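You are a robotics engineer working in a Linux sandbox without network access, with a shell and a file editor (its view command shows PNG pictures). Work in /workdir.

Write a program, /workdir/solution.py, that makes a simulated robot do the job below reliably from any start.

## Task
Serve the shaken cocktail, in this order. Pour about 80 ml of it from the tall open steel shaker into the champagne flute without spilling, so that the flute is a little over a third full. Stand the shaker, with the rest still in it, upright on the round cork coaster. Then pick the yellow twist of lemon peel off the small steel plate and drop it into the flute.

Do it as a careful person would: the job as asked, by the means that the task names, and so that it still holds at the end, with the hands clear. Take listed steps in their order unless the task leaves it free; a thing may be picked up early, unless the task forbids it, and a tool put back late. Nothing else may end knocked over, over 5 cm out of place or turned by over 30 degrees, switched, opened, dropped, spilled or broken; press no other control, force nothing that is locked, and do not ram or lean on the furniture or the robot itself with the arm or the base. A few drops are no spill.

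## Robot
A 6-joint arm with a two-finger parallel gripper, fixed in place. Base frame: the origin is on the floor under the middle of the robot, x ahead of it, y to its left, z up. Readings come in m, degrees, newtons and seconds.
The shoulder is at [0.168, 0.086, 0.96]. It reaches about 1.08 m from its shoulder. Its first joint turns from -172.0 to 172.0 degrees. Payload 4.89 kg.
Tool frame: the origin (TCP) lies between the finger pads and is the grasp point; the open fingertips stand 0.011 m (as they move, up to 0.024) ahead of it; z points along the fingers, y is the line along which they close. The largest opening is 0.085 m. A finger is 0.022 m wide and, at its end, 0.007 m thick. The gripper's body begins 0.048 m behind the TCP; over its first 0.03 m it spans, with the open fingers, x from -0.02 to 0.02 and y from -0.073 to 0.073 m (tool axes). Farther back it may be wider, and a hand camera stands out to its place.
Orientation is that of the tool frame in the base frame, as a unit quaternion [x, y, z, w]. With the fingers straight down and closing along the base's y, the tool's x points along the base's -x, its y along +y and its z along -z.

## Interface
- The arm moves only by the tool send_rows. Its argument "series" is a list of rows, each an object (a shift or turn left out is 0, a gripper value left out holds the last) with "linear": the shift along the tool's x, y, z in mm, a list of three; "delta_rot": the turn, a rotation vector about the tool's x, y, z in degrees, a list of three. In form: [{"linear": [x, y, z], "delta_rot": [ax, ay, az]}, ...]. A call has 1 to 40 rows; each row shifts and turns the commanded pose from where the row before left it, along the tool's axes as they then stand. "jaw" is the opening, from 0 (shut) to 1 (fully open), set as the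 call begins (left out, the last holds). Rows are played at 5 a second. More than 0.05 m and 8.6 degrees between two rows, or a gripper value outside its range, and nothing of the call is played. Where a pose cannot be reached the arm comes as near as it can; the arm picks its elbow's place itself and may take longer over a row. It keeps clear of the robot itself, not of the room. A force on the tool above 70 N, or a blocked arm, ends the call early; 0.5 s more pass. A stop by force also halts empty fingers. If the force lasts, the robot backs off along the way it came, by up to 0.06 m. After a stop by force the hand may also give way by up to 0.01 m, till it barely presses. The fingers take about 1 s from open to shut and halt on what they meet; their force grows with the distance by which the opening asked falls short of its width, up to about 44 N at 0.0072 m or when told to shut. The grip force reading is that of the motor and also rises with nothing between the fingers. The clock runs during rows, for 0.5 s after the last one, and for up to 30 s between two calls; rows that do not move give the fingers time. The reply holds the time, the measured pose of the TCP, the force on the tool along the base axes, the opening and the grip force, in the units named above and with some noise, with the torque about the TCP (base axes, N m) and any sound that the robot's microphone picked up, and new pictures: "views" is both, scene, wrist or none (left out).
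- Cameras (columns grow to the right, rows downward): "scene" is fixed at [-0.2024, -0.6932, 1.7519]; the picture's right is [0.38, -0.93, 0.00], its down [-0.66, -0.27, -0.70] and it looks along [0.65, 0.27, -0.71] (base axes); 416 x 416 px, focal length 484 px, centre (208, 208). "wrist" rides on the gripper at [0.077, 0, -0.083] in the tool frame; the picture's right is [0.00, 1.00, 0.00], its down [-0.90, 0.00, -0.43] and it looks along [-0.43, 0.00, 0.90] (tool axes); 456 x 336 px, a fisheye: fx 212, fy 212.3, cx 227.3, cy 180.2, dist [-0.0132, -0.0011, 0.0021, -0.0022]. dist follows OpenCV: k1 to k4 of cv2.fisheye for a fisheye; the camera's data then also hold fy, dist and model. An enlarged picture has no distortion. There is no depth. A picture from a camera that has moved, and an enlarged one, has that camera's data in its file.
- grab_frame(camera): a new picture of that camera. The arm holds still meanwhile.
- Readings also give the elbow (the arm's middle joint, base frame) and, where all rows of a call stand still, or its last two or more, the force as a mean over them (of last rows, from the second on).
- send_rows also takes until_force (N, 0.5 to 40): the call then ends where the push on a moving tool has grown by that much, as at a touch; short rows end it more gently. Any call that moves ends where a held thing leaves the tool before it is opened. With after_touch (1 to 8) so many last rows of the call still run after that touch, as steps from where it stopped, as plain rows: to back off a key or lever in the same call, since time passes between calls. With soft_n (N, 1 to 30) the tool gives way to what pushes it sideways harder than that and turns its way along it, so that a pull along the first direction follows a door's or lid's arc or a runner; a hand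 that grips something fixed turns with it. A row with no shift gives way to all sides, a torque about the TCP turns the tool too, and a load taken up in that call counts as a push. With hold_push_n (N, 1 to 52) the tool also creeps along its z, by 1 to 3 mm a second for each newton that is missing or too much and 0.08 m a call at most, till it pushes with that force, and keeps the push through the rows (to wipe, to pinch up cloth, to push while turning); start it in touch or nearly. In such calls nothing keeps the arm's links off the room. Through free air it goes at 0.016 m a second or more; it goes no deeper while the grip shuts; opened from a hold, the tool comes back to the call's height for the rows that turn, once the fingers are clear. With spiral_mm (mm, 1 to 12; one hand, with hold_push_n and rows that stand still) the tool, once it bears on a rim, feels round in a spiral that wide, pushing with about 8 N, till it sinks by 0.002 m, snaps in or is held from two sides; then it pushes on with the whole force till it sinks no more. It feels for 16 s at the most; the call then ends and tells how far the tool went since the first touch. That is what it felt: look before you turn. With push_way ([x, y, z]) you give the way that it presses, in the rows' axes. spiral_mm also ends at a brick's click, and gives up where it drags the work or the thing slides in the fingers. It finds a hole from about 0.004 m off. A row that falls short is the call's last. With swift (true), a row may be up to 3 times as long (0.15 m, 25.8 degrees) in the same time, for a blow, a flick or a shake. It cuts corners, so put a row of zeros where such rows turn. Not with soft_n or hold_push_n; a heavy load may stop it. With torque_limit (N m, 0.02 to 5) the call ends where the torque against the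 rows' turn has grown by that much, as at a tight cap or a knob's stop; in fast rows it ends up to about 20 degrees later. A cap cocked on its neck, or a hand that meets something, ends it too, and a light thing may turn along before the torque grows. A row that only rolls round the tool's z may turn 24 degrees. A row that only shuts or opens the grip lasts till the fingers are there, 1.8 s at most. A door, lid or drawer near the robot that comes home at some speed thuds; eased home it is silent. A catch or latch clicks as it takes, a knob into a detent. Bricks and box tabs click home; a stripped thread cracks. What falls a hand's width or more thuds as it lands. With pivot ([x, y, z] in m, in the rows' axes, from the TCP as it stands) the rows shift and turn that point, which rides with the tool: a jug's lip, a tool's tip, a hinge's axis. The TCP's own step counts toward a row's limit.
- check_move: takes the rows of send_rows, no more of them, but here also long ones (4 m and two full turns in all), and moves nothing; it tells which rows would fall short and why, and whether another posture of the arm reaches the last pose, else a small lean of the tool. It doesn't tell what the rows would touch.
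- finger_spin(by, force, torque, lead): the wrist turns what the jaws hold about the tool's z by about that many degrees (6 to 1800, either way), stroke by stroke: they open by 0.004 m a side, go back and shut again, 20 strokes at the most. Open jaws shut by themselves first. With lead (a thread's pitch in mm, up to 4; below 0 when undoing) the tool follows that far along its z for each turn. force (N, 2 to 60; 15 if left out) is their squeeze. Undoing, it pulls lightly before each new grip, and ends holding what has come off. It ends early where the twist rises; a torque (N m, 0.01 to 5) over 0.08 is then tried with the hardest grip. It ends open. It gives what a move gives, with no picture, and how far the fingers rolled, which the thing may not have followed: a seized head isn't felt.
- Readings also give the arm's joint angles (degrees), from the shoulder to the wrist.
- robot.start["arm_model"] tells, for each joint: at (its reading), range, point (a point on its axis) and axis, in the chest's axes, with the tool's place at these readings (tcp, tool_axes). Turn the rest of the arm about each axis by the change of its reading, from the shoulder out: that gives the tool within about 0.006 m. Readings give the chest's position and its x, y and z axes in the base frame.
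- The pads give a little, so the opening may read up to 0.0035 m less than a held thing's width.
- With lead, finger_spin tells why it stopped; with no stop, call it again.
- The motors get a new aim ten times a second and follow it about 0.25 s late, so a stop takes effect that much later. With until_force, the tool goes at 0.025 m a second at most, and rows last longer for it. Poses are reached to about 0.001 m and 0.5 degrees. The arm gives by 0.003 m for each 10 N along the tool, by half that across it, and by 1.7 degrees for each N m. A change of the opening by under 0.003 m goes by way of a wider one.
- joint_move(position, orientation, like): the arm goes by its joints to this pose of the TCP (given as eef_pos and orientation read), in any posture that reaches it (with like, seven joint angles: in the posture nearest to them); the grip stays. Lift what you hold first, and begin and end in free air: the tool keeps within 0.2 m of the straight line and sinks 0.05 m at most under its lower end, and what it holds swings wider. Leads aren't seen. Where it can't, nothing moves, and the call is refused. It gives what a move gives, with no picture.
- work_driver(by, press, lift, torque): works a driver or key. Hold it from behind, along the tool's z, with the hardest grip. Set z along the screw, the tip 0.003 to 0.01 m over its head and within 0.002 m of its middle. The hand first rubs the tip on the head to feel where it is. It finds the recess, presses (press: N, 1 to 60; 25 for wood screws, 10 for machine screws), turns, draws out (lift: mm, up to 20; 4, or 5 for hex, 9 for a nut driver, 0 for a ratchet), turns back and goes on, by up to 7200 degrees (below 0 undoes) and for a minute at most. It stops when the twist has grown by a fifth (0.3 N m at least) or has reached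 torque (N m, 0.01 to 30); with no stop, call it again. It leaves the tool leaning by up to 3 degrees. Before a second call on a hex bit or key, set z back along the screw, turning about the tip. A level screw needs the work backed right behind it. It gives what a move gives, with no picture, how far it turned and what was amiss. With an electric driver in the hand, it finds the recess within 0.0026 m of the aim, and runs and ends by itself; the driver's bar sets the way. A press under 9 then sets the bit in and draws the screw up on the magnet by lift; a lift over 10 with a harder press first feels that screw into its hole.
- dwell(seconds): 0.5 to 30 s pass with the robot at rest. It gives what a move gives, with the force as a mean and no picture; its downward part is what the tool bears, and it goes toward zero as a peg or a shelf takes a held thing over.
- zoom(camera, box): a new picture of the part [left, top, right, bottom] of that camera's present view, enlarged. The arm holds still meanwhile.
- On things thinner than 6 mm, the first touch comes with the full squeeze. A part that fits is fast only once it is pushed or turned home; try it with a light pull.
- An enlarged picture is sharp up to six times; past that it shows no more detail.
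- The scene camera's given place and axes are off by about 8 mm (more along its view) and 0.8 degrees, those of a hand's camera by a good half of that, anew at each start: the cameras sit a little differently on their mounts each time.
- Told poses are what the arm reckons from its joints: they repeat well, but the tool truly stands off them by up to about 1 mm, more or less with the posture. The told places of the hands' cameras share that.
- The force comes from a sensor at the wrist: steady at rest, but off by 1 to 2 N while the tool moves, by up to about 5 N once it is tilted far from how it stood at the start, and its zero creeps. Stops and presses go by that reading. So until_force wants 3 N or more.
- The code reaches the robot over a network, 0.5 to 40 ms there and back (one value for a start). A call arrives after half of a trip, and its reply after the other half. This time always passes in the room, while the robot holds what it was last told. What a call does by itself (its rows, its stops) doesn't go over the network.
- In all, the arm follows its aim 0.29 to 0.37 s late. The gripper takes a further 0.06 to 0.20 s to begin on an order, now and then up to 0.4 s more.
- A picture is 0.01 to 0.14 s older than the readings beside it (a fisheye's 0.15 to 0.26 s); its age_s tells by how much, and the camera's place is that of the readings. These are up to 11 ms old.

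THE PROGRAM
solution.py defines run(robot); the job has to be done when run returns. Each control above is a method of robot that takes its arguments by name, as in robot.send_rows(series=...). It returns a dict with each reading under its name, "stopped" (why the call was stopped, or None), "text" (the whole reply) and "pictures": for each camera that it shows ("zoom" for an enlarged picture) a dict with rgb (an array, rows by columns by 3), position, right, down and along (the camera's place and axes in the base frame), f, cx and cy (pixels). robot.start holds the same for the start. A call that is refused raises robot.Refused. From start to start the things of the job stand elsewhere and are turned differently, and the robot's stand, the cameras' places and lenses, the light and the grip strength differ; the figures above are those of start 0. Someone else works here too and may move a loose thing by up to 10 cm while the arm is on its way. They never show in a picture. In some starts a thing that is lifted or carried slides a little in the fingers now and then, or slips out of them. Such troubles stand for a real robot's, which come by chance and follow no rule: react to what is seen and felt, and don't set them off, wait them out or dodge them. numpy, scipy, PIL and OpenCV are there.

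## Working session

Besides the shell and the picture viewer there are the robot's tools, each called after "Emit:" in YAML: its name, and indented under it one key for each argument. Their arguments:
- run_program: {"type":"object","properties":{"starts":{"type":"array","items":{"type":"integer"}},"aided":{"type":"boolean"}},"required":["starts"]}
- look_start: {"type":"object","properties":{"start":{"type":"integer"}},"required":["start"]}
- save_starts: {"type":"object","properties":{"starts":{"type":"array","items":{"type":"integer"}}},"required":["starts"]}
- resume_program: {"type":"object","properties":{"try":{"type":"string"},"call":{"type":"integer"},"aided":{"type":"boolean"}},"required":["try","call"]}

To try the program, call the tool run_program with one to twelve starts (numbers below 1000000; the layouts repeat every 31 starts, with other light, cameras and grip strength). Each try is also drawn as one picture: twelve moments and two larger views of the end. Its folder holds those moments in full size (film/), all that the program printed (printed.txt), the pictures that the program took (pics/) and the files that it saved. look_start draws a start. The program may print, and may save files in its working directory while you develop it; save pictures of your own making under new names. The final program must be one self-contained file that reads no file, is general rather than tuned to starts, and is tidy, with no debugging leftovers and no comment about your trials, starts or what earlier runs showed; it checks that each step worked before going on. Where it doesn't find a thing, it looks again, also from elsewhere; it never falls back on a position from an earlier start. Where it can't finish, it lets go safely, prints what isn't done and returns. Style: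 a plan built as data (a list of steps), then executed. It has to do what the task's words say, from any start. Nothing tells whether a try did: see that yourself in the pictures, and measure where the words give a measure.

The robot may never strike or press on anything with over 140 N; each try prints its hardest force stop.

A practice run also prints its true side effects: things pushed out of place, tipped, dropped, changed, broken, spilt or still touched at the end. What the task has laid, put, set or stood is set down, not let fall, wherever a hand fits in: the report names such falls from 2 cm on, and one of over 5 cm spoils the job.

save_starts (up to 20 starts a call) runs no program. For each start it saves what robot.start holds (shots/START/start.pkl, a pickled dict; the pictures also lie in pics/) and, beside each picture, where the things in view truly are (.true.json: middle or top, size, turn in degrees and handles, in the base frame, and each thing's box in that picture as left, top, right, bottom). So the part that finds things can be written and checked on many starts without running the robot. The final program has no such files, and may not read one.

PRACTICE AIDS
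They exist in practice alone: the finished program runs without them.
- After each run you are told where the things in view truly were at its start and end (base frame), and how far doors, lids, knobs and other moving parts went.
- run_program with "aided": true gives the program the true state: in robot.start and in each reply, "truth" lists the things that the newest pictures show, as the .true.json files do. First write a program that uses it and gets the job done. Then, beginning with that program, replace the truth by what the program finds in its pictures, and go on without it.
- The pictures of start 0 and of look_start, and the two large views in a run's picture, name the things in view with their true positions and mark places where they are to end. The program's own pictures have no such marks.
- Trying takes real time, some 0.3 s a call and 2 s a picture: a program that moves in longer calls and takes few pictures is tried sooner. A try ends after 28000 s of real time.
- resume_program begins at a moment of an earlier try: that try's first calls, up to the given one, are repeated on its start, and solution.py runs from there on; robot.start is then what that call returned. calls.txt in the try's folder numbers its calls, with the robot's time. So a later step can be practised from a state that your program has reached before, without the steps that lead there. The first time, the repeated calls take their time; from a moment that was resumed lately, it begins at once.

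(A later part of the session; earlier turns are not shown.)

Emit:
run_program:
  starts: [138,139,140,141,142,143,144,145,146,147,148,149]

```text
start 138: the program ran to its end; ended at 276 s after 139 calls; force stops 0; side effects: none; picture: runs/029_start138/film.png
truly, at the start (base frame, m): cocktail shaker middle [0.381, -0.682, 1.008], turned 104.0 degrees; champagne flute middle [0.233, -0.702, 0.991], turned 109.0 degrees; coaster middle [0.491, -0.511, 0.923], turned 132.0 degrees; lemon twist middle [0.518, -0.709, 0.927], turned 0.0 degrees; jigger middle [0.331, -0.545, 0.958], turned 0.0 degrees; Ivystill gin bottle middle [0.124, -0.478, 1.036], turned 6.0 degrees
truly, at the end (base frame, m): cocktail shaker middle [0.491, -0.514, 1.014], turned -86.0 degrees; champagne flute middle [0.233, -0.702, 0.991], turned 109.0 degrees; coaster middle [0.491, -0.511, 0.923], turned 132.0 degrees; jigger middle [0.331, -0.545, 0.958], turned 0.0 degrees; garnish plate middle [0.52, -0.714, 0.926], turned 0.0 degrees; Ivystill gin bottle middle [0.124, -0.478, 1.036], turned 6.0 degrees
Served 80 ml with the twist; the shaker stands on the coaster.
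0 19 61 79

start 139: the program ran to its end; ended at 413 s after 215 calls; force stops 0; side effects: none; picture: runs/029_start139/film.png
truly, at the start (base frame, m): cocktail shaker middle [0.199, -0.525, 1.008], turned 0.0 degrees; champagne flute middle [0.23, -0.659, 0.991], turned -158.0 degrees; coaster middle [0.488, -0.563, 0.923], turned 20.0 degrees; lemon twist middle [0.468, -0.709, 0.927], turned 0.0 degrees
truly, at the end (base frame, m): cocktail shaker middle [0.489, -0.563, 1.014], turned 41.0 degrees; champagne flute middle [0.23, -0.659, 0.991], turned -158.0 degrees; coaster middle [0.488, -0.563, 0.923], turned 20.0 degrees; jigger middle [0.281, -0.545, 0.958], turned 0.0 degrees; Ivystill gin bottle middle [0.074, -0.478, 1.036], turned 6.0 degrees; garnish plate middle [0.47, -0.714, 0.926], turned 0.0 degrees; ice cube middle [0.666, -0.524, 1.007], turned -151.0 degrees; ice cube middle [0.664, -0.479, 1.007], turned 154.0 degrees
Could not drop the twist into the flute: stopped in row 7: the held thing left the tool; the commanded pose is now the measured one
Could not drop the twist into the flute: the twist fell beside the flute
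Served 79 ml with the twist; the shaker stands on the coaster.
u33>28/h117 u28>42/h119 0 7 42 78 u42>42/h118

start 140: the program ran to its end; ended at 580 s after 306 calls; force stops 0; side effects: none; picture: runs/029_start140/film.png
truly, at the start (base frame, m): cocktail shaker middle [0.291, -0.496, 1.008], turned -3.0 degrees; champagne flute middle [0.551, -0.49, 0.991], turned 18.0 degrees; coaster middle [0.453, -0.352, 0.923], turned 174.0 degrees; lemon twist middle [0.568, -0.609, 0.927], turned 0.0 degrees; Ivystill gin bottle middle [0.174, -0.378, 1.036], turned 6.0 degrees; jigger middle [0.381, -0.445, 0.958], turned 0.0 degrees; shaker cap middle [-0.06, -0.378, 0.988], turned 0.0 degrees
truly, at the end (base frame, m): cocktail shaker middle [0.454, -0.354, 1.014], turned -105.0 degrees; champagne flute middle [0.551, -0.49, 0.991], turned 18.0 degrees; coaster middle [0.453, -0.352, 0.923], turned 174.0 degrees; jigger middle [0.381, -0.445, 0.958], turned 0.0 degrees; garnish plate middle [0.57, -0.606, 0.926], turned 0.0 degrees; Ivystill gin bottle middle [0.174, -0.378, 1.036], turned 6.0 degrees; ice cube middle [0.766, -0.424, 1.007], turned -151.0 degrees; ice cube middle [0.764, -0.379, 1.007], turned 154.0 degrees; ice tongs middle [0.73, -0.588, 0.935], turned 88.0 degrees; ice cube middle [0.763, -0.395, 0.983], turned -179.0 degrees
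truly, parts that move: grenadine pump slides from 0 (shut) to 13 (open) mm: -0 at the start, -0 to -0 on the way, -0 at the end
Could not pour 80 ml into the flute: the shaker has slid far in the fingers
Could not pour 80 ml into the flute: the shaker has slid far in the fingers
Could not drop the twist into the flute: the twist fell beside the flute
Could not drop the twist into the flute: no room for the hand at the twist
Could not drop the twist into the flute: no room for the hand at the twist
Could not drop the twist into the flute: no room for the hand at the twist
Could not drop the twist into the flute: no room for the hand at the twist
Not done: drop the twist into the flute
u35>34/h114 u34>47/h115 u35>31/h108 0 u31>48/h111 0 16 56 75 82

start 141: the program ran to its end; ended at 258 s after 139 calls; force stops 0; side effects: none; picture: runs/029_start141/film.png
truly, at the start (base frame, m): cocktail shaker middle [0.226, -0.552, 1.008], turned 105.0 degrees; champagne flute middle [0.362, -0.561, 0.991], turned -59.0 degrees; coaster middle [0.441, -0.427, 0.923], turned 20.0 degrees; lemon twist middle [0.518, -0.609, 0.927], turned 0.0 degrees; Ivystill gin bottle middle [0.124, -0.378, 1.036], turned 6.0 degrees
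truly, at the end (base frame, m): cocktail shaker middle [0.441, -0.429, 1.014], turned -106.0 degrees; champagne flute middle [0.362, -0.561, 0.991], turned -59.0 degrees; coaster middle [0.441, -0.427, 0.923], turned 20.0 degrees; jigger middle [0.331, -0.445, 0.958], turned 0.0 degrees; Ivystill gin bottle middle [0.124, -0.378, 1.036], turned 6.0 degrees; garnish plate middle [0.52, -0.609, 0.926], turned 0.0 degrees
Served 81 ml with the twist; the shaker stands on the coaster.
0 22 62 81

start 142: the program ran to its end; ended at 272 s after 139 calls; force stops 0; side effects: none; picture: runs/029_start142/film.png
truly, at the start (base frame, m): cocktail shaker middle [0.402, -0.626, 1.008], turned 43.0 degrees; champagne flute middle [0.27, -0.699, 0.991], turned -123.0 degrees; coaster middle [0.552, -0.397, 0.923], turned 1.0 degrees; lemon twist middle [0.568, -0.659, 0.927], turned 0.0 degrees; Ivystill gin bottle middle [0.174, -0.428, 1.036], turned 6.0 degrees; shaker cap middle [-0.06, -0.428, 0.988], turned 0.0 degrees; jigger middle [0.381, -0.495, 0.958], turned 0.0 degrees; strainer lid middle [-0.06, -0.428, 0.958], turned 0.0 degrees
truly, at the end (base frame, m): cocktail shaker middle [0.553, -0.396, 1.014], turned 100.0 degrees; champagne flute middle [0.27, -0.699, 0.991], turned -123.0 degrees; coaster middle [0.552, -0.397, 0.923], turned 1.0 degrees; jigger middle [0.381, -0.495, 0.958], turned 0.0 degrees; garnish plate middle [0.57, -0.656, 0.926], turned 0.0 degrees; Ivystill gin bottle middle [0.174, -0.428, 1.036], turned 6.0 degrees
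Served 79 ml with the twist; the shaker stands on the coaster.
0 21 62 79

start 143: the program ran to its end; ended at 291 s after 151 calls; force stops 0; side effects: none; picture: runs/029_start143/film.png
truly, at the start (base frame, m): cocktail shaker middle [0.179, -0.53, 1.008], turned -162.0 degrees; champagne flute middle [0.245, -0.647, 0.991], turned -70.0 degrees; coaster middle [0.491, -0.364, 0.923], turned -20.0 degrees; lemon twist middle [0.468, -0.609, 0.927], turned 0.0 degrees; Ivystill gin bottle middle [0.074, -0.378, 1.036], turned 6.0 degrees; jigger middle [0.281, -0.445, 0.958], turned 0.0 degrees
truly, at the end (base frame, m): cocktail shaker middle [0.493, -0.362, 1.014], turned -109.0 degrees; champagne flute middle [0.245, -0.647, 0.991], turned -70.0 degrees; coaster middle [0.491, -0.364, 0.923], turned -20.0 degrees; garnish plate middle [0.471, -0.605, 0.926], turned 0.0 degrees; jigger middle [0.281, -0.445, 0.958], turned 0.0 degrees; ice tongs middle [0.63, -0.588, 0.935], turned 88.0 degrees; ice cube middle [0.666, -0.424, 1.007], turned -151.0 degrees; ice cube middle [0.664, -0.379, 1.007], turned 154.0 degrees; ice cube middle [0.695, -0.442, 0.983], turned -75.0 degrees
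Served 82 ml with the twist; the shaker stands on the coaster.
0 0 0 14 53 70 82 u46>41/h111

start 144: the program ran to its end; ended at 271 s after 138 calls; force stops 0; side effects: none; picture: runs/029_start144/film.png
truly, at the start (base frame, m): cocktail shaker middle [0.222, -0.525, 1.008], turned -86.0 degrees; champagne flute middle [0.36, -0.698, 0.991], turned -125.0 degrees; coaster middle [0.469, -0.394, 0.923], turned -92.0 degrees; lemon twist middle [0.518, -0.609, 0.927], turned 0.0 degrees; Ivystill gin bottle middle [0.124, -0.378, 1.036], turned 6.0 degrees; jigger middle [0.331, -0.445, 0.958], turned 0.0 degrees; shaker cap middle [-0.11, -0.378, 0.988], turned 0.0 degrees
truly, at the end (base frame, m): cocktail shaker middle [0.469, -0.396, 1.014], turned 29.0 degrees; champagne flute middle [0.36, -0.698, 0.991], turned -125.0 degrees; coaster middle [0.469, -0.394, 0.923], turned -93.0 degrees; garnish plate middle [0.52, -0.609, 0.926], turned 0.0 degrees; jigger middle [0.331, -0.445, 0.958], turned 0.0 degrees; ice tongs middle [0.68, -0.588, 0.935], turned 88.0 degrees
truly, parts that move: glasswasher start button slides from 0 (shut) to 2 (open) mm: -0 at the start, -0 to -0 on the way, -0 at the end
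Served 79 ml with the twist; the shaker stands on the coaster.
0 0 39 78

start 145: the program ran to its end; ended at 276 s after 138 calls; force stops 0; side effects: none; picture: runs/029_start145/film.png
truly, at the start (base frame, m): cocktail shaker middle [0.147, -0.612, 1.008], turned -152.0 degrees; champagne flute middle [0.303, -0.627, 0.991], turned 122.0 degrees; coaster middle [0.467, -0.505, 0.923], turned -6.0 degrees; lemon twist middle [0.468, -0.659, 0.927], turned 0.0 degrees; Ivystill gin bottle middle [0.074, -0.428, 1.036], turned 6.0 degrees; shaker cap middle [-0.16, -0.428, 0.988], turned 0.0 degrees; sugar syrup bottle middle [-0.209, -0.622, 0.985], turned -75.0 degrees; strainer lid middle [-0.16, -0.428, 0.958], turned 0.0 degrees; ice cube middle [-0.292, -0.558, 0.99], turned -2.0 degrees; ice cube middle [-0.296, -0.54, 0.966], turned 0.0 degrees; jigger middle [0.281, -0.495, 0.958], turned 0.0 degrees; gallery tray middle [-0.262, -0.598, 0.963], turned 0.0 degrees; ice cube middle [-0.334, -0.555, 0.989], turned 3.0 degrees; ice cube middle [-0.313, -0.571, 0.965], turned -1.0 degrees; lemon juice bottle middle [-0.302, -0.658, 0.985], turned -5.0 degrees; ice cup middle [-0.312, -0.55, 0.964], turned 0.0 degrees
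truly, at the end (base frame, m): cocktail shaker middle [0.469, -0.506, 1.014], turned -123.0 degrees; champagne flute middle [0.303, -0.627, 0.991], turned 122.0 degrees; coaster middle [0.467, -0.505, 0.923], turned -6.0 degrees; jigger middle [0.281, -0.495, 0.958], turned 0.0 degrees; Ivystill gin bottle middle [0.074, -0.428, 1.036], turned 6.0 degrees; garnish plate middle [0.47, -0.66, 0.926], turned 0.0 degrees
Served 77 ml with the twist; the shaker stands on the coaster.
0 17 58 76

start 146: the program ran to its end; ended at 261 s after 138 calls; force stops 0; side effects: none; picture: runs/029_start146/film.png
truly, at the start (base frame, m): cocktail shaker middle [0.186, -0.679, 1.008], turned -144.0 degrees; champagne flute middle [0.395, -0.665, 0.991], turned 165.0 degrees; coaster middle [0.448, -0.432, 0.923], turned 63.0 degrees; lemon twist middle [0.518, -0.659, 0.927], turned 0.0 degrees
truly, at the end (base frame, m): cocktail shaker middle [0.448, -0.433, 1.014], turned -118.0 degrees; champagne flute middle [0.395, -0.665, 0.991], turned 165.0 degrees; coaster middle [0.448, -0.432, 0.923], turned 63.0 degrees; jigger middle [0.331, -0.495, 0.958], turned 0.0 degrees; Ivystill gin bottle middle [0.124, -0.428, 1.036], turned 6.0 degrees; garnish plate middle [0.52, -0.665, 0.926], turned 0.0 degrees
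truly, parts that move: grenadine pump slides from 0 (shut) to 13 (open) mm: -0 at the start, -0 to -0 on the way, -0 at the end
Served 80 ml with the twist; the shaker stands on the coaster.
0 8 41 80

start 147: the program ran to its end; ended at 263 s after 138 calls; force stops 0; side effects: none; picture: runs/029_start147/film.png
truly, at the start (base frame, m): cocktail shaker middle [0.165, -0.527, 1.008], turned 155.0 degrees; champagne flute middle [0.342, -0.586, 0.991], turned 92.0 degrees; coaster middle [0.538, -0.445, 0.923], turned 45.0 degrees; lemon twist middle [0.568, -0.609, 0.927], turned 0.0 degrees; Ivystill gin bottle middle [0.174, -0.378, 1.036], turned 6.0 degrees; jigger middle [0.381, -0.445, 0.958], turned 0.0 degrees
truly, at the end (base frame, m): cocktail shaker middle [0.539, -0.445, 1.014], turned -161.0 degrees; champagne flute middle [0.342, -0.586, 0.991], turned 92.0 degrees; coaster middle [0.537, -0.445, 0.923], turned 45.0 degrees; Ivystill gin bottle middle [0.174, -0.378, 1.036], turned 6.0 degrees; jigger middle [0.381, -0.445, 0.958], turned 0.0 degrees; sugar syrup bottle middle [-0.109, -0.572, 0.985], turned -75.0 degrees
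truly, parts that move: grenadine pump slides from 0 (shut) to 13 (open) mm: -0 at the start, -0 to -0 on the way, -0 at the end
Served 81 ml with the twist; the shaker stands on the coaster.
0 18 52 80

start 148: the program ran to its end; ended at 291 s after 149 calls; force stops 0; side effects: none; picture: runs/029_start148/film.png
truly, at the start (base frame, m): cocktail shaker middle [0.176, -0.51, 1.008], turned -44.0 degrees; champagne flute middle [0.365, -0.47, 0.991], turned -148.0 degrees; coaster middle [0.474, -0.355, 0.923], turned -8.0 degrees; lemon twist middle [0.468, -0.609, 0.927], turned 0.0 degrees; Ivystill gin bottle middle [0.074, -0.378, 1.036], turned 6.0 degrees; jigger middle [0.281, -0.445, 0.958], turned 0.0 degrees; shaker cap middle [-0.16, -0.378, 0.988], turned 0.0 degrees
truly, at the end (base frame, m): cocktail shaker middle [0.472, -0.356, 1.014], turned 21.0 degrees; champagne flute middle [0.365, -0.47, 0.991], turned -148.0 degrees; coaster middle [0.474, -0.355, 0.923], turned -8.0 degrees; jigger middle [0.281, -0.445, 0.958], turned 0.0 degrees; Ivystill gin bottle middle [0.074, -0.378, 1.036], turned 6.0 degrees; garnish plate middle [0.47, -0.616, 0.926], turned 0.0 degrees
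Served 78 ml with the twist; the shaker stands on the coaster.
0 0 0 0 21 60 77

start 149: the program ran to its end; ended at 285 s after 144 calls; force stops 0; side effects: none; picture: runs/029_start149/film.png
truly, at the start (base frame, m): cocktail shaker middle [0.046, -0.587, 1.008], turned 123.0 degrees; champagne flute middle [0.217, -0.741, 0.991], turned -89.0 degrees; coaster middle [0.4, -0.405, 0.923], turned 70.0 degrees; lemon twist middle [0.468, -0.659, 0.927], turned 0.0 degrees
truly, at the end (base frame, m): cocktail shaker middle [0.402, -0.406, 1.014], turned -142.0 degrees; champagne flute middle [0.217, -0.741, 0.991], turned -89.0 degrees; coaster middle [0.4, -0.405, 0.923], turned 70.0 degrees; jigger middle [0.281, -0.495, 0.958], turned 0.0 degrees; garnish plate middle [0.471, -0.655, 0.926], turned 0.0 degrees; ice tongs middle [0.63, -0.638, 0.935], turned 88.0 degrees; Ivystill gin bottle middle [0.074, -0.428, 1.036], turned 6.0 degrees
truly, parts that move: grenadine pump slides from 0 (shut) to 13 (open) mm: -0 at the start, -0 to -0 on the way, -0 at the end
Served 85 ml with the twist; the shaker stands on the coaster.
0 0 40 72 85
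```

```bash
cd /workdir; ls; ls runs | tail -20; cat src/57_drink.py; cat src/70_job.py
```

```text
dev
old
pics
runs
shots
solution.py
src
start0
v
023_start131
023_start132
023_start135
024_start132
025_start132
026_start128
027_start128
028_start133
029_start138
029_start139
029_start140
029_start141
029_start142
029_start143
029_start144
029_start145
029_start146
029_start147
029_start148
029_start149


# ---------------------------------------------------------------- the drink and the twist in pictures

MOUTH_HEIGHT, MOUTH_EDGES = 0.1435, (0.0200, 0.0214)        # the flute's rim: inner and outer radius
FLUTE_INSIDE = np.array([[13, 14, 20, 28, 40, 50, 60, 90, 143], [0, 19, 23, 24.7, 25.3, 25.3, 25, 22.7, 20]]) / 1000
MENISCUS = 0.00075                                          # by which the drink looks wider than it is
TWIST_LENGTH, TWIST_WIDTH = 0.035, 0.024
PEEL_GRAIN = 0.0005                                         # of the grid on which the peel is sought


def find_mouth(view, foot, reach):
    """The flute's foot point as told by the two edges of its rim, or None; where it is expected, a faint rim will do."""
    centre = foot + MOUTH_HEIGHT * UP
    for aside, above, step, count in [(reach, 0.002, 0.0004, 45), (0.0006, 0.002, 0.0002, 90), (0.0002, 0.0004, 0.00005, 180)]:
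        centres = around(centre, (aside, aside, above), (step, step, 4 * step))
        score = np.mean([ring_match(view, centres, radius, count) for radius in MOUTH_EDGES], 0)
        centre = centres[score.argmax()]
    seen = centre - MOUTH_HEIGHT * UP
    return seen if score.max() > (0.18 if np.linalg.norm((seen - foot)[:2]) < 0.005 else 0.25) else None


def drink_in_flute(view, foot):
    """The millilitres in the flute, from the outline of the drink's pale yellow surface."""
    _, green, blue = np.moveaxis(np.log(cv2.GaussianBlur(view.rgb.astype(np.float32), (0, 0), 0.8) + 20), -1, 0)
    tone = 3 * green - 2 * blue
    levels = np.arange(FLUTE_INSIDE[0, 0], 0.1, 0.00025)
    radii = np.interp(levels, *FLUTE_INSIDE)
    centres, ways = foot + levels[:, None, None] * UP, level_way(np.arange(0.0, 360.0, 3.0))
    within, without = (view.project(centres + (radii[:, None, None] + MENISCUS + side * 0.0003) * ways) for side in (-1, 1))
    shown = view.inside(within) & view.inside(without)
    contrast = (shown * np.clip(sample(tone, within) - sample(tone, without), -0.3, 1.0)).sum(1) / np.maximum(shown.sum(1), 60)
    contrast = ndimage.gaussian_filter1d(contrast, 3)
    level = contrast.argmax()
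    surface = view.project(centres[level] + 0.6 * radii[level] * ways)
    yellow = view.inside(surface) & (sample(green, surface) > 4.7) & (sample(green - blue, surface) > 0.12)
    if contrast[level] < 0.3 and yellow.sum() <= 0.3 * view.inside(surface).sum():
        return 0.0
    return 250 * np.pi * (radii[:level] ** 2).sum()


def peel_points(view, centre, reach):
    """Yields the points of each patch of the peel's colour, orange or paled by strong light, on the plane round a centre."""
    points = grid(centre, square(reach, PEEL_GRAIN))
    red, green, blue = np.moveaxis(sample(view.rgb.astype(np.float32), view.project(points)), -1, 0)
    yellow = ndimage.maximum_filter(np.minimum(red - blue, 1.5 * (green - blue)), 7) > 25
    strength = (red - 0.4 * blue) * (yellow & (green > 0.55 * red) & ((green < 0.88 * red) | (red > 190)))
    peel = strength > np.maximum(0.6 * ndimage.maximum_filter(strength, int(0.04 / PEEL_GRAIN)), 70)
    patches, _ = ndimage.label(ndimage.maximum_filter(peel, int(0.003 / PEEL_GRAIN)))
    for number, box in enumerate(ndimage.find_objects(patches), 1):
        patch = points[box][peel[box] & (patches[box] == number)]
        if len(patch) * PEEL_GRAIN ** 2 > 40e-6:
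            yield patch


def find_twist(view, centre, reach):
    """The middle and the heading of the long axis of the nearest hollow oval of the twist's size and colour, or None."""
    for patch in sorted(peel_points(view, centre, reach), key=lambda patch: np.linalg.norm(patch.mean(0) - centre)):
        hull = cv2.moments(cv2.convexHull((1000 * patch[:, :2]).astype(np.float32)))
        area = max(hull["m00"], 1.0)
        spreads, ways = np.linalg.eigh(np.array([[hull["mu20"], hull["mu11"]], [hull["mu11"], hull["mu02"]]]) / area)
        width, length = 0.004 * np.sqrt(np.abs(spreads))
        middle = np.array([hull["m10"] / area / 1000, hull["m01"] / area / 1000, centre[2]])
        x, y, _ = (patch - middle).T
        hollow = len(patch) * (1000 * PEEL_GRAIN) ** 2 < 0.78 * area
        curled = len(np.unique(np.arctan2(y, x) // np.radians(15))) >= 19
        if hollow and curled and abs(length - TWIST_LENGTH) < 0.008 and abs(width - TWIST_WIDTH) < 0.008:
            return middle, np.degrees(np.arctan2(ways[1, 1], ways[0, 1]))
    return None


# ---------------------------------------------------------------- getting about

HEADINGS = np.arange(-180.0, 180.0, 5.0)
STATIONS = ((-90, 45), (-20, 52), (80, 48), (-55, 58), (30, 58), (120, 55))     # heading off the arm's way out, pitch
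OVER_EVERYTHING = 0.22


class Worker:
    """Knows where the things stand, looks for them, and finds free ways between them."""

    def __init__(self, robot):
        self.hand = Hand(robot)
        self.eye, self.scene = Camera(self.hand, "wrist"), Camera(self.hand, "scene")
        self.chart = Chart(self.eye, self.scene)
        self.base = np.array(robot.start["chest position"]) + robot.start["arm_model"]["point"][0]
        self.workplace = []                       # places round which the bar holds nothing unknown
        self.missing = set()                      # things that are not where they were
        self.grip = None                          # on the shaker

    @property
    def places(self):
        return self.chart.places

    @property
    def load(self):
        return NO_LOAD if self.grip is None else self.grip.load

    @property
    def pace(self):
        return {} if self.grip is None else {"speed": 0.12, "turn_rate": 25.0}

    def bearing(self, point):
        return np.degrees(np.arctan2(point[1] - self.base[1], point[0] - self.base[0]))

    def room(self, without=None, lowest=0.0):
        cylinders = [(*foot[:2], radius, foot[2] + top) for shape, foot in self.places.items()
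                     if shape is not without for radius, top in shape.cylinders]
        lowest = max([lowest] + [shape.height for shape in self.missing])
        return Room(self.base, self.chart.surface, cylinders, self.workplace, lowest)

    def go_and_face(self, point, heading, pitch, distance, lowest=0.0):
        """Goes to where the hand camera has a free view of a point."""
        room = self.room(lowest=lowest)
        poses = self.eye.poses_facing(point, heading, pitch, distance, AHEAD if self.grip is None else ASIDE)
        self.hand.travel(room, poses[room.clearance(poses[:, None], self.load) > 0.025][::3], self.load, **self.pace)

    def choices(self, path, ranges, target):
        """The options for which a path to the target is free, the roomiest and handiest first.

        An option is a heading and one value of each further range, whose early values are preferred.
        """
        options = np.array(list(itertools.product(*ranges)), float)
        rank = np.indices([len(values) for values in ranges])[1:].sum(0).ravel()
        paths = path(*options.T)
        gaps = self.room(without=target, lowest=-0.06).clearance(between(paths, 5), self.load)
        turn = (stance_of(self.base, paths[:, 0]) - stance_of(self.base, self.hand.aim))[:, 3]
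        cost = 10 * np.exp(-gaps / 0.015) + np.abs(turn) / 200 + 0.5 * rank
        order = [i for i in np.argsort(cost) if gaps[i] > 0.005]
        if not order:
            raise Setback(f"no room for the hand at the {target.name}")
        return options[order]

    def begin(self, path, ranges, target):
        """Travels to the beginning of the path with the best of the options, and gives that option."""
        for option in self.choices(path, ranges, target)[:24:2]:
            corners = path(*option)
            way = self.hand.find_way(self.room(), corners[0], self.load, then=[between(corners, 4)])
            if way is not None:
                self.hand.move(way[1:], **self.pace)
                return option
        raise Setback(f"no free way to the {target.name}")

    def touch_down(self, depth):
        """Lowers the hand until it meets something, by `depth` at the most."""
        steps = np.arange(0.001, depth, 0.001)
        if not self.hand.play(raised(np.tile(self.hand.aim, (len(steps), 1)), -steps), until_force=4):
            raise Setback("the hand met nothing on its way down")

    def survey(self):
        """Finds the things roughly with the scene camera, then exactly from several sides with the hand camera."""
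        chart, overview = self.chart, self.scene.mount
        self.hand.set_opening(FULL_OPENING)
        looks = [self.scene.panorama(overview.size / 2, overview.size.min() / 2)]
        middle = overview.on_plane(overview.centre, BAR_HEIGHT)
        for shape in (PLATE, COASTER, SHAKER, BOTTLE):
            chart.search(shape, looks, middle, 0.6, step=0.003)
        middle = chart.middle(middle)
        chart.places = {}
        for count, (turn, pitch) in enumerate(STATIONS, 1):
            outward = self.bearing(middle)
            lowest = FLUTE.height if BOTTLE in self.places and SHAKER in self.places else OVER_EVERYTHING
            self.go_and_face(middle + 0.06 * UP + 0.02 * level_way(outward), outward + turn, pitch, 0.5, lowest)
            looks.append(self.eye.panorama(AHEAD[0], 120))
            if count >= 2:
                for shape in [shape for shape in LANDMARKS if shape not in self.places]:
                    chart.search(shape, looks[1:], middle, 0.4, slack=0.008)
                middle = chart.middle(middle)
            if count >= 3:
                chart.true_up(looks)
                chart.search(FLUTE, looks, middle, 0.4, slack=0.002, votes=4)
                if len(self.places) > len(LANDMARKS):
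                    break
        unseen = [shape.name for shape in (SHAKER, FLUTE, COASTER, PLATE) if shape not in self.places]
        if unseen:
            raise Setback("no sight of the " + " or the ".join(unseen))
        self.workplace = list(self.places.values())

    def seek(self, shape):
        """Looks for a thing round where it stood, from one side after another."""
        centre, looks = self.places[shape], []
        for turn in (0, -60, 60, -110, 110):
            with suppress(Setback):
                heading = self.hand.aim[3] if turn == 0 else self.bearing(centre) + turn
                self.go_and_face(centre + shape.middle, heading, 55 if self.grip is None else self.grip.upright + 30, 0.42)
            looks += [camera.panorama(*camera.box_round(centre + shape.middle, 0.2)) for camera in (self.eye, self.scene)]
            if self.chart.search(shape, looks, centre, 0.18, slack=0.002):
                self.missing.discard(shape)
                self.workplace.append(self.places[shape])
                return
        raise Setback(f"no sight of the {shape.name}")

    def note_missing(self, shape):
        self.missing.add(shape)
        raise Setback(f"the {shape.name} is not where it was")

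    def note_place(self, shape, foot):
        """Takes over a new measure of a thing's place; more than a small change spoils the move under way."""
        shift, self.places[shape] = np.linalg.norm(foot - self.places[shape]), foot
        if shift > 0.015:
            raise Setback(f"the {shape.name} has moved")

    def confirm(self, shape, share=1.0):
        """Takes a close look with the hand camera at a thing, of which this share at least should show."""
        view = self.eye.close_up(self.places[shape] + shape.middle, max(shape.height / 2, shape.radius) + 0.03)
        foot, match = fit([view], shape, self.places[shape], 0.025)
        if match < share * shape.clear:
            self.note_missing(shape)
        self.note_place(shape, foot)

    def watch(self, shape):
        """Sees with the scene camera whether a thing that the hand camera cannot see shows up somewhere else."""
        view = self.scene.close_up(self.places[shape] + shape.middle, 0.17)
        others = {other: foot for other, foot in self.places.items() if other is not shape}
        foot, match = best_place([[view]], shape, self.places[shape], 0.12, others=others)
        if match > shape.clear and np.linalg.norm(foot - self.places[shape]) > 0.015:
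            self.note_place(shape, foot)


# ---------------------------------------------------------------- the job

GRASP_HEIGHT = 0.11
GRASP_PITCHES = (28.0, 32.0, 36.0)                # a flat hand reaches deepest round the shaker
SHAKER_WIDTHS = (0.066, 0.084)                    # openings that hold it
CARRY_HEIGHT = 0.165                              # of the shaker's foot: over the flute's rim
RISES = (CARRY_HEIGHT, 0.11, 0.06)
BACK_OUT = 0.075
REGRIPS = 2

SERVING, ENOUGH = 80.0, 76.0                      # millilitres
ML_PER_DEGREE = 14.0                              # at the most, once it flows
HOVER_TILT, DRY_TILT, FIRST_TILT, LAST_TILT = 68.0, 72.0, 76.5, 90.0
SPINS = (0.0, 25.0, -25.0, 45.0, -45.0)           # of the hand round the shaker's axis, away from straight behind it
LIP_BEFORE_AXIS, LIP_OVER_MOUTH = 0.008, 0.012

TWIST_IN_FINGERS = np.array([0.0, 0.0, 0.0195])
ROUND_TWIST = 0.037                               # the opening with which the fingers go down round it
TWIST_HELD, TWIST_ROLLED = 0.003, 0.017           # openings: the least with it, the most with it flat between the pads
TWIST_GRASPS = [((0, 180), (90,)), ((0, 180, 25, -25, 155, 205), (90, 80, 100, 70, 110))]      # turns, pitches
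TWIST_SEEMS_TO_END = 0.0205                       # so far from its middle, as the hand camera sees it between the fingers
FINGER_CORNER = np.array([-0.011, 0.0, 0.024])    # the lowest point of a flat hand's fingers
DROP_PITCHES = (30.0, 38.0, 46.0)                 # a flat hand holds the twist edge down


class Bartender(Worker):
    def __init__(self, robot):
        super().__init__(robot)
        self.shaker_home = None                   # where it was picked up
        self.regrips = 0
        self.has_poured = False
        self.served = 0.0
        self.twist = None                         # its middle and heading where it lies
        self.twist_in_hand = None
        self.twist_lost_at = None

    # ------------------------------------------------------------ holding the shaker

    def grasp_path(self, heading, rise, pitch):
        beyond = np.multiply.outer((pitch - GRASP_PITCHES[0]) * 0.0009, UP)       # keeps the palm off the wall
        middle = self.places[SHAKER] + GRASP_HEIGHT * UP
        before, grasp = (pose_placing(beyond + back * UP, middle, heading, pitch) for back in (BACK_OUT, 0))
        return np.stack([raised(before, rise - 0.04), before, grasp, raised(grasp, rise)], -2)

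    def pick_up_shaker(self):
        if self.grip is not None:
< truncated lines 297-298 >
...ening(FULL_OPENING)
        option = self.begin(self.grasp_path, (HEADINGS, RISES, GRASP_PITCHES), SHAKER)
        self.confirm(SHAKER)
        with self.hand.retreating_on_setback():
            self.hand.move(self.grasp_path(*option)[1], speed=0.12)
            self.confirm(SHAKER)
            *_, grasp, lifted = self.grasp_path(*option)
            self.hand.move(grasp, speed=0.06)
        self.shaker_home = self.places.pop(SHAKER)
        self.grip = Grip((self.shaker_home + BEAD_HEIGHT * UP - grasp[:3]) @ axes_of(grasp), grasp[4])
        self.hand.set_opening(0, rows=8)
        self.check_grip()
        self.hand.move(lifted, speed=0.08)
        self.check_grip()

    def holds_shaker(self):
        return self.grip is not None and SHAKER_WIDTHS[0] < self.hand.reading["opening"] < SHAKER_WIDTHS[1]

    def check_grip(self):
        """Sees how the shaker sits in the fingers, and tells whether it has slid."""
        view = self.eye.frame()
        grip = self.grip.seen_in(view, self.served) if self.holds_shaker() else None
        if grip is None:
            raise Setback("no sight of the shaker in the fingers")
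        slid = np.linalg.norm(grip.rim - self.grip.rim) > 0.0025
        if slid or abs(view.tool[4] - grip.upright) < 20:
            self.grip = grip
        return slid

    def way_out(self, pose, rise):
        """The way of the open fingers off the standing shaker, keeping well under its rim."""
        low = raised(pose, -max(self.grip.height - GRASP_HEIGHT, 0))
        back = shifted(low, -BACK_OUT * axes_of(pose)[..., 2])
        return [low, back, raised(back, rise - 0.04)]

    def set_down_path(self, place, heading, rise):
        down = pose_placing(self.grip.at_height(0), place, heading, self.grip.upright)
        return np.stack([raised(down, rise), raised(down, 0.03), raised(down, 0.012), *self.way_out(down, rise)], -2)

    def set_down(self, place, under=None):
        """Stands the shaker on a place, watching the thing under it till the last moment."""
        path = partial(self.set_down_path, place)
        option = self.begin(path, (HEADINGS, RISES), under or SHAKER)
        self.check_grip()
        with self.hand.retreating_on_setback():
            self.hand.move(path(*option)[:2], speed=0.08, turn_rate=15)
            if under:
                self.watch(under)
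            self.check_grip()
            self.hand.move(path(*option)[1:3], speed=0.05, turn_rate=15)
            self.touch_down(0.026)
        self.leave_shaker(place[2], option[1])

    def leave_shaker(self, height, rise):
        """Opens the fingers and draws them away from the shaker."""
        pose = self.hand.aim
        low, back, above = self.way_out(pose, rise)
        self.places[SHAKER] = np.append((pose[:3] + axes_of(pose) @ self.grip.at_height(0))[:2], height)
        self.grip = None
        self.hand.set_opening(FULL_OPENING, rows=8)
        self.hand.move(low, back, speed=0.05)
        self.hand.move(above, speed=0.12)

    def glance_at(self, shape, heading):
        """Looks at a thing past the shaker in the hand."""
        self.go_and_face(self.places[shape] + shape.middle, heading, self.grip.upright + 30, 0.36)
        self.check_grip()
        self.confirm(shape)

    # ------------------------------------------------------------ pouring

    def pour_pose(self, heading, spin, tilt, lowered):
        """The shaker's lip over the flute: close over its mouth, or so high that the whole shaker clears it."""
        high = CARRY_HEIGHT + SHAKER.height * np.cos(np.radians(tilt + 4.5))
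        lip = self.places[FLUTE] - LIP_BEFORE_AXIS * level_way(heading) + (FLUTE.height + LIP_OVER_MOUTH if lowered else high) * UP
        turns = np.stack(np.broadcast_arrays(tilt, spin, self.grip.upright), -1)
        aside, roll, pitch = Rotation.from_euler("YZY", turns, degrees=True).as_euler("ZXY", degrees=True).T
        return pose_placing(self.grip.lip(spin), lip, heading + aside, pitch, roll)

    def pour_path(self, heading, spin):
        stages = [(30, False), (50, False), (HOVER_TILT, False), (DRY_TILT, True), (LAST_TILT, True)]
        return np.stack([self.pour_pose(heading, spin, *stage) for stage in stages], -2)

    def look_into_flute(self, reach):
        """Finds the flute's mouth under the lip and measures what is in the flute."""
        foot = self.places[FLUTE]
        for _ in range(2):
            view = self.eye.close_up(foot + 0.11 * UP, 0.034)
            seen = find_mouth(view, foot, reach)
            if seen is not None:
                self.note_place(FLUTE, np.append(seen[:2], foot[2]))
                return drink_in_flute(view, seen)
            self.hand.wait(1.5)
        self.note_missing(FLUTE)

    def pour(self):
        self.glance_at(FLUTE, self.choices(self.pour_path, (HEADINGS, SPINS), FLUTE)[0, 0])
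        option = self.begin(self.pour_path, (HEADINGS, SPINS), FLUTE)
        try:
            self.hand.move(self.pour_path(*option)[1:3], speed=0.1, turn_rate=14)
            if self.check_grip():
                self.insist_on_firm_grip()
                self.hand.move(self.pour_path(*option)[2], speed=0.06, turn_rate=10)
            self.look_into_flute(0.012)
            self.dose(partial(self.pour_pose, *option, lowered=True))
        finally:
            self.hand.move(self.pour_path(*option)[2::-1], speed=0.1, turn_rate=14)

    def dose(self, pose_at):
        """Tilts on bit by bit, each time by no more than lets out what the flute still lacks."""
        self.hand.move(pose_at(DRY_TILT), speed=0.04, turn_rate=4)
        self.check_grip()
        if self.has_poured:
            self.served = max(self.served, self.look_into_flute(0.003))
        tilt = FIRST_TILT + max(self.served - SERVING / 2, 0) / ML_PER_DEGREE
        try:
            while self.served < ENOUGH:
                self.insist_on_firm_grip()
                if tilt > LAST_TILT:
                    raise Setback("too little comes out of the shaker")
                self.has_poured = True
                self.hand.move(pose_at(tilt), speed=0.03, turn_rate=2)
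                self.hand.wait(2.0)
                upright = self.grip.upright
                self.check_grip()
                self.served = max(self.served, self.look_into_flute(0.003))
                tilt += min((SERVING - self.served) / ML_PER_DEGREE, 3.0) - min(self.grip.upright - upright, 6)
        finally:
            self.hand.move(pose_at(HOVER_TILT), speed=0.05, turn_rate=10)
            self.hand.wait(2.0)

    def insist_on_firm_grip(self):
        if self.grip.loose and self.regrips < REGRIPS:
            raise Setback("the shaker has slid far in the fingers")

    def stand_shaker(self):
        def top():
            return self.places[COASTER] + COASTER.height * UP

        self.glance_at(COASTER, self.choices(partial(self.set_down_path, top()), (HEADINGS, RISES), COASTER)[0, 0])
        self.set_down(top(), under=COASTER)
        self.go_and_face(top() + SHAKER.middle, self.hand.aim[3], 40, 0.32)
        try:
            self.confirm(COASTER, share=0.65)
        except Setback:
            self.places[SHAKER][2] = self.chart.surface
            raise
        self.confirm(SHAKER)
        if np.linalg.norm(self.places[SHAKER] - top()) > 0.012:
            raise Setback("the shaker stands off the middle of the coaster")

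    # ------------------------------------------------------------ the twist

    def twist_near(self, centre, reach):
        """The twist as the hand camera shows it near a point on the bar or the plate, or None."""
        view = self.eye.close_up(centre, reach + 0.02)
        return find_twist(view, np.append(centre[:2], self.chart.surface + 0.0055), reach + 0.02)

    def seek_twist(self):
        """Looks for the twist on its plate, and then round where it was lost."""
        plate = self.places[PLATE]
        lost = plate if self.twist_lost_at is None else np.append(self.twist_lost_at[:2], plate[2])
        for centre, reach, turn in [(plate, 0.05, 0), (lost, 0.15, 0), (lost, 0.2, -70), (lost, 0.2, 70), (plate, 0.2, 0)]:
            self.go_and_face(centre, self.bearing(centre) + turn, 70, 0.22 + 1.2 * reach)
            if reach < PLATE.radius:
                self.confirm(PLATE)
            self.twist = self.twist_near(centre, reach)
            if self.twist:
                self.workplace.append(self.twist[0])
                return
        raise Setback("no sight of the twist")

    def twist_path(self, turn, pitch):
        middle, heading = self.twist
        to_low_corner = np.multiply.outer(np.sign(pitch - 90), [0.005, 0, 0])
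        touch = pose_placing(TWIST_IN_FINGERS + to_low_corner, middle, heading + turn, pitch)
        return np.stack([raised(touch, 0.07), raised(touch, 0.014)], -2)

    def go_over_twist(self):
        """Brings the fingers over the twist, straight down across its width if there is room for that."""
        for ranges in TWIST_GRASPS:
            with suppress(Setback):
                return self.begin(self.twist_path, ranges, PLATE)
        raise Setback("no room for the hand at the twist")

    def pick_up_twist(self):
        if self.twist_in_hand is not None:
            return
        self.hand.set_opening(ROUND_TWIST)
        self.seek_twist()
        turn, pitch = self.go_over_twist()
        (expected, heading), self.twist = self.twist, self.twist_near(self.twist[0], 0.03)
        if not self.twist or np.linalg.norm(self.twist[0] - expected) > 0.015:
            raise Setback("the twist is not where it was")
        self.twist = self.twist[0], heading + wrap(2 * (self.twist[1] - heading)) / 2
        above, near = self.twist_path(turn, pitch)
        with self.hand.retreating_on_setback():
            self.hand.move(above, near, speed=0.08)
            self.touch_down(0.026)
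            self.hand.move(raised(self.hand.aim, 0.0005))
            self.hand.set_opening(0, rows=8)
            self.twist_in_hand = TWIST_IN_FINGERS
            self.hand.move(above, speed=0.08)
        self.check_twist()

    def check_twist(self):
        """Sees where the twist sits between the fingers."""
        view = self.eye.close_up(self.hand.aim[:3] + axes_of(self.hand.aim) @ TWIST_IN_FINGERS, 0.035)
        opening = self.hand.reading["opening"]
        if opening < TWIST_HELD:
            raise Setback("the twist is not in the fingers")
        usual = TWIST_IN_FINGERS - 0.012 * (opening < TWIST_ROLLED) * UP
        ends = [patch[:, 0].max() for patch in peel_points(view.from_hand(), usual, 0.03)
                if np.abs(patch[:, 1]).max() < opening / 2 + 0.004]
        self.twist_in_hand = usual + [np.clip(max(ends) - TWIST_SEEMS_TO_END, -0.012, 0.012) if ends else 0, 0, 0]

    def drop_path(self, heading, pitch):
        over_rim = 0.006 + np.maximum(axis_in_hand(pitch) @ (self.twist_in_hand - FINGER_CORNER), 0.01)
        drop = raised(pose_placing(self.twist_in_hand, self.places[FLUTE], heading, pitch), FLUTE.height + over_rim)
        stages = [(0.04, 0.15), (0.02, 0.08), (0.015, 0.0), (0.0, 0.0)]
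        return np.stack([shifted(drop, rise * UP - back * level_way(heading)) for rise, back in stages], -2)

    def drop_twist(self):
        option = self.begin(self.drop_path, (HEADINGS, DROP_PITCHES), FLUTE)
        self.confirm(FLUTE)
        with self.hand.retreating_on_setback():
            self.hand.move(self.drop_path(*option)[1], speed=0.08)
            self.check_twist()
            self.confirm(FLUTE)
            self.hand.move(self.drop_path(*option)[2:], speed=0.06)
        path = self.drop_path(*option)
        self.hand.set_opening(0.05, rows=10)
        self.twist_in_hand, self.twist_lost_at = None, self.places[FLUTE]
        self.hand.move(path[2::-1], speed=0.08)
        self.confirm(FLUTE)
        beside = self.twist_near(self.places[FLUTE], 0.12)
        self.go_and_face(self.places[FLUTE], option[0], 65, 0.45)
        if beside or self.twist_near(self.places[FLUTE], 0.15):
            raise Setback("the twist fell beside the flute")

    # ------------------------------------------------------------ working through the plan

    def take_stock(self):
        """Sees what is still in the hand, and finds what has gone missing."""
        self.hand.wait()
        if self.grip is not None and not self.holds_shaker():
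            self.leave_shaker(self.chart.surface, RISES[1])
            self.missing.add(SHAKER)
        if self.twist_in_hand is not None and self.hand.reading["opening"] < TWIST_HELD:
            self.twist_in_hand, self.twist_lost_at = None, self.hand.aim[:3]
        for shape in list(self.missing):
            self.seek(shape)
        if self.grip is not None and self.grip.loose and self.regrips < REGRIPS and self.served < ENOUGH:
            self.regrips += 1
            self.set_down(self.shaker_home)

    def carry_out(self, step):
        """Tries a step until it has worked, and tells whether it did."""
        for _ in range(step.tries):
            try:
                self.take_stock()
                if step.needs:
                    step.needs(self)
                step.action(self)
                return True
            except (Setback, self.hand.robot.Refused) as trouble:
                print(f"Could not {step.aim}: {trouble}")
        return False

    def let_go(self):
        """Puts back whatever is in the hand."""
        with suppress(Setback, self.hand.robot.Refused):
            self.missing.clear()
            if self.grip is not None:
                self.set_down(self.shaker_home)
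            elif self.twist_in_hand is not None:
                self.twist = self.places[PLATE] + 0.0055 * UP, self.bearing(self.places[PLATE])
                above, near = self.twist_path(*self.begin(self.twist_path, (HEADINGS, (90,)), PLATE))
                self.hand.move(raised(near, -0.008), speed=0.08)
                self.hand.set_opening(ROUND_TWIST)
                self.hand.move(above, speed=0.08)


@dataclass(frozen=True)
class Step:
    aim: str
    action: callable
    needs: callable = None                        # the picking up to do again if the hand is empty
    tries: int = 5


PLAN = [
    Step("find the things on the bar", Bartender.survey, tries=2),
    Step("pick up the shaker", Bartender.pick_up_shaker),
    Step("pour 80 ml into the flute", Bartender.pour, needs=Bartender.pick_up_shaker, tries=7),
    Step("stand the shaker on the coaster", Bartender.stand_shaker, needs=Bartender.pick_up_shaker),
    Step("pick up the twist", Bartender.pick_up_twist),
    Step("drop the twist into the flute", Bartender.drop_twist, needs=Bartender.pick_up_twist),
]


def run(robot):
    bartender = Bartender(robot)
    for number, step in enumerate(PLAN):
        if not bartender.carry_out(step):
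            bartender.let_go()
            print("Not done: " + "; ".join(left.aim for left in PLAN[number:]))
            return
    print(f"Served {bartender.served:.0f} ml with the twist; the shaker stands on the coaster.")
```

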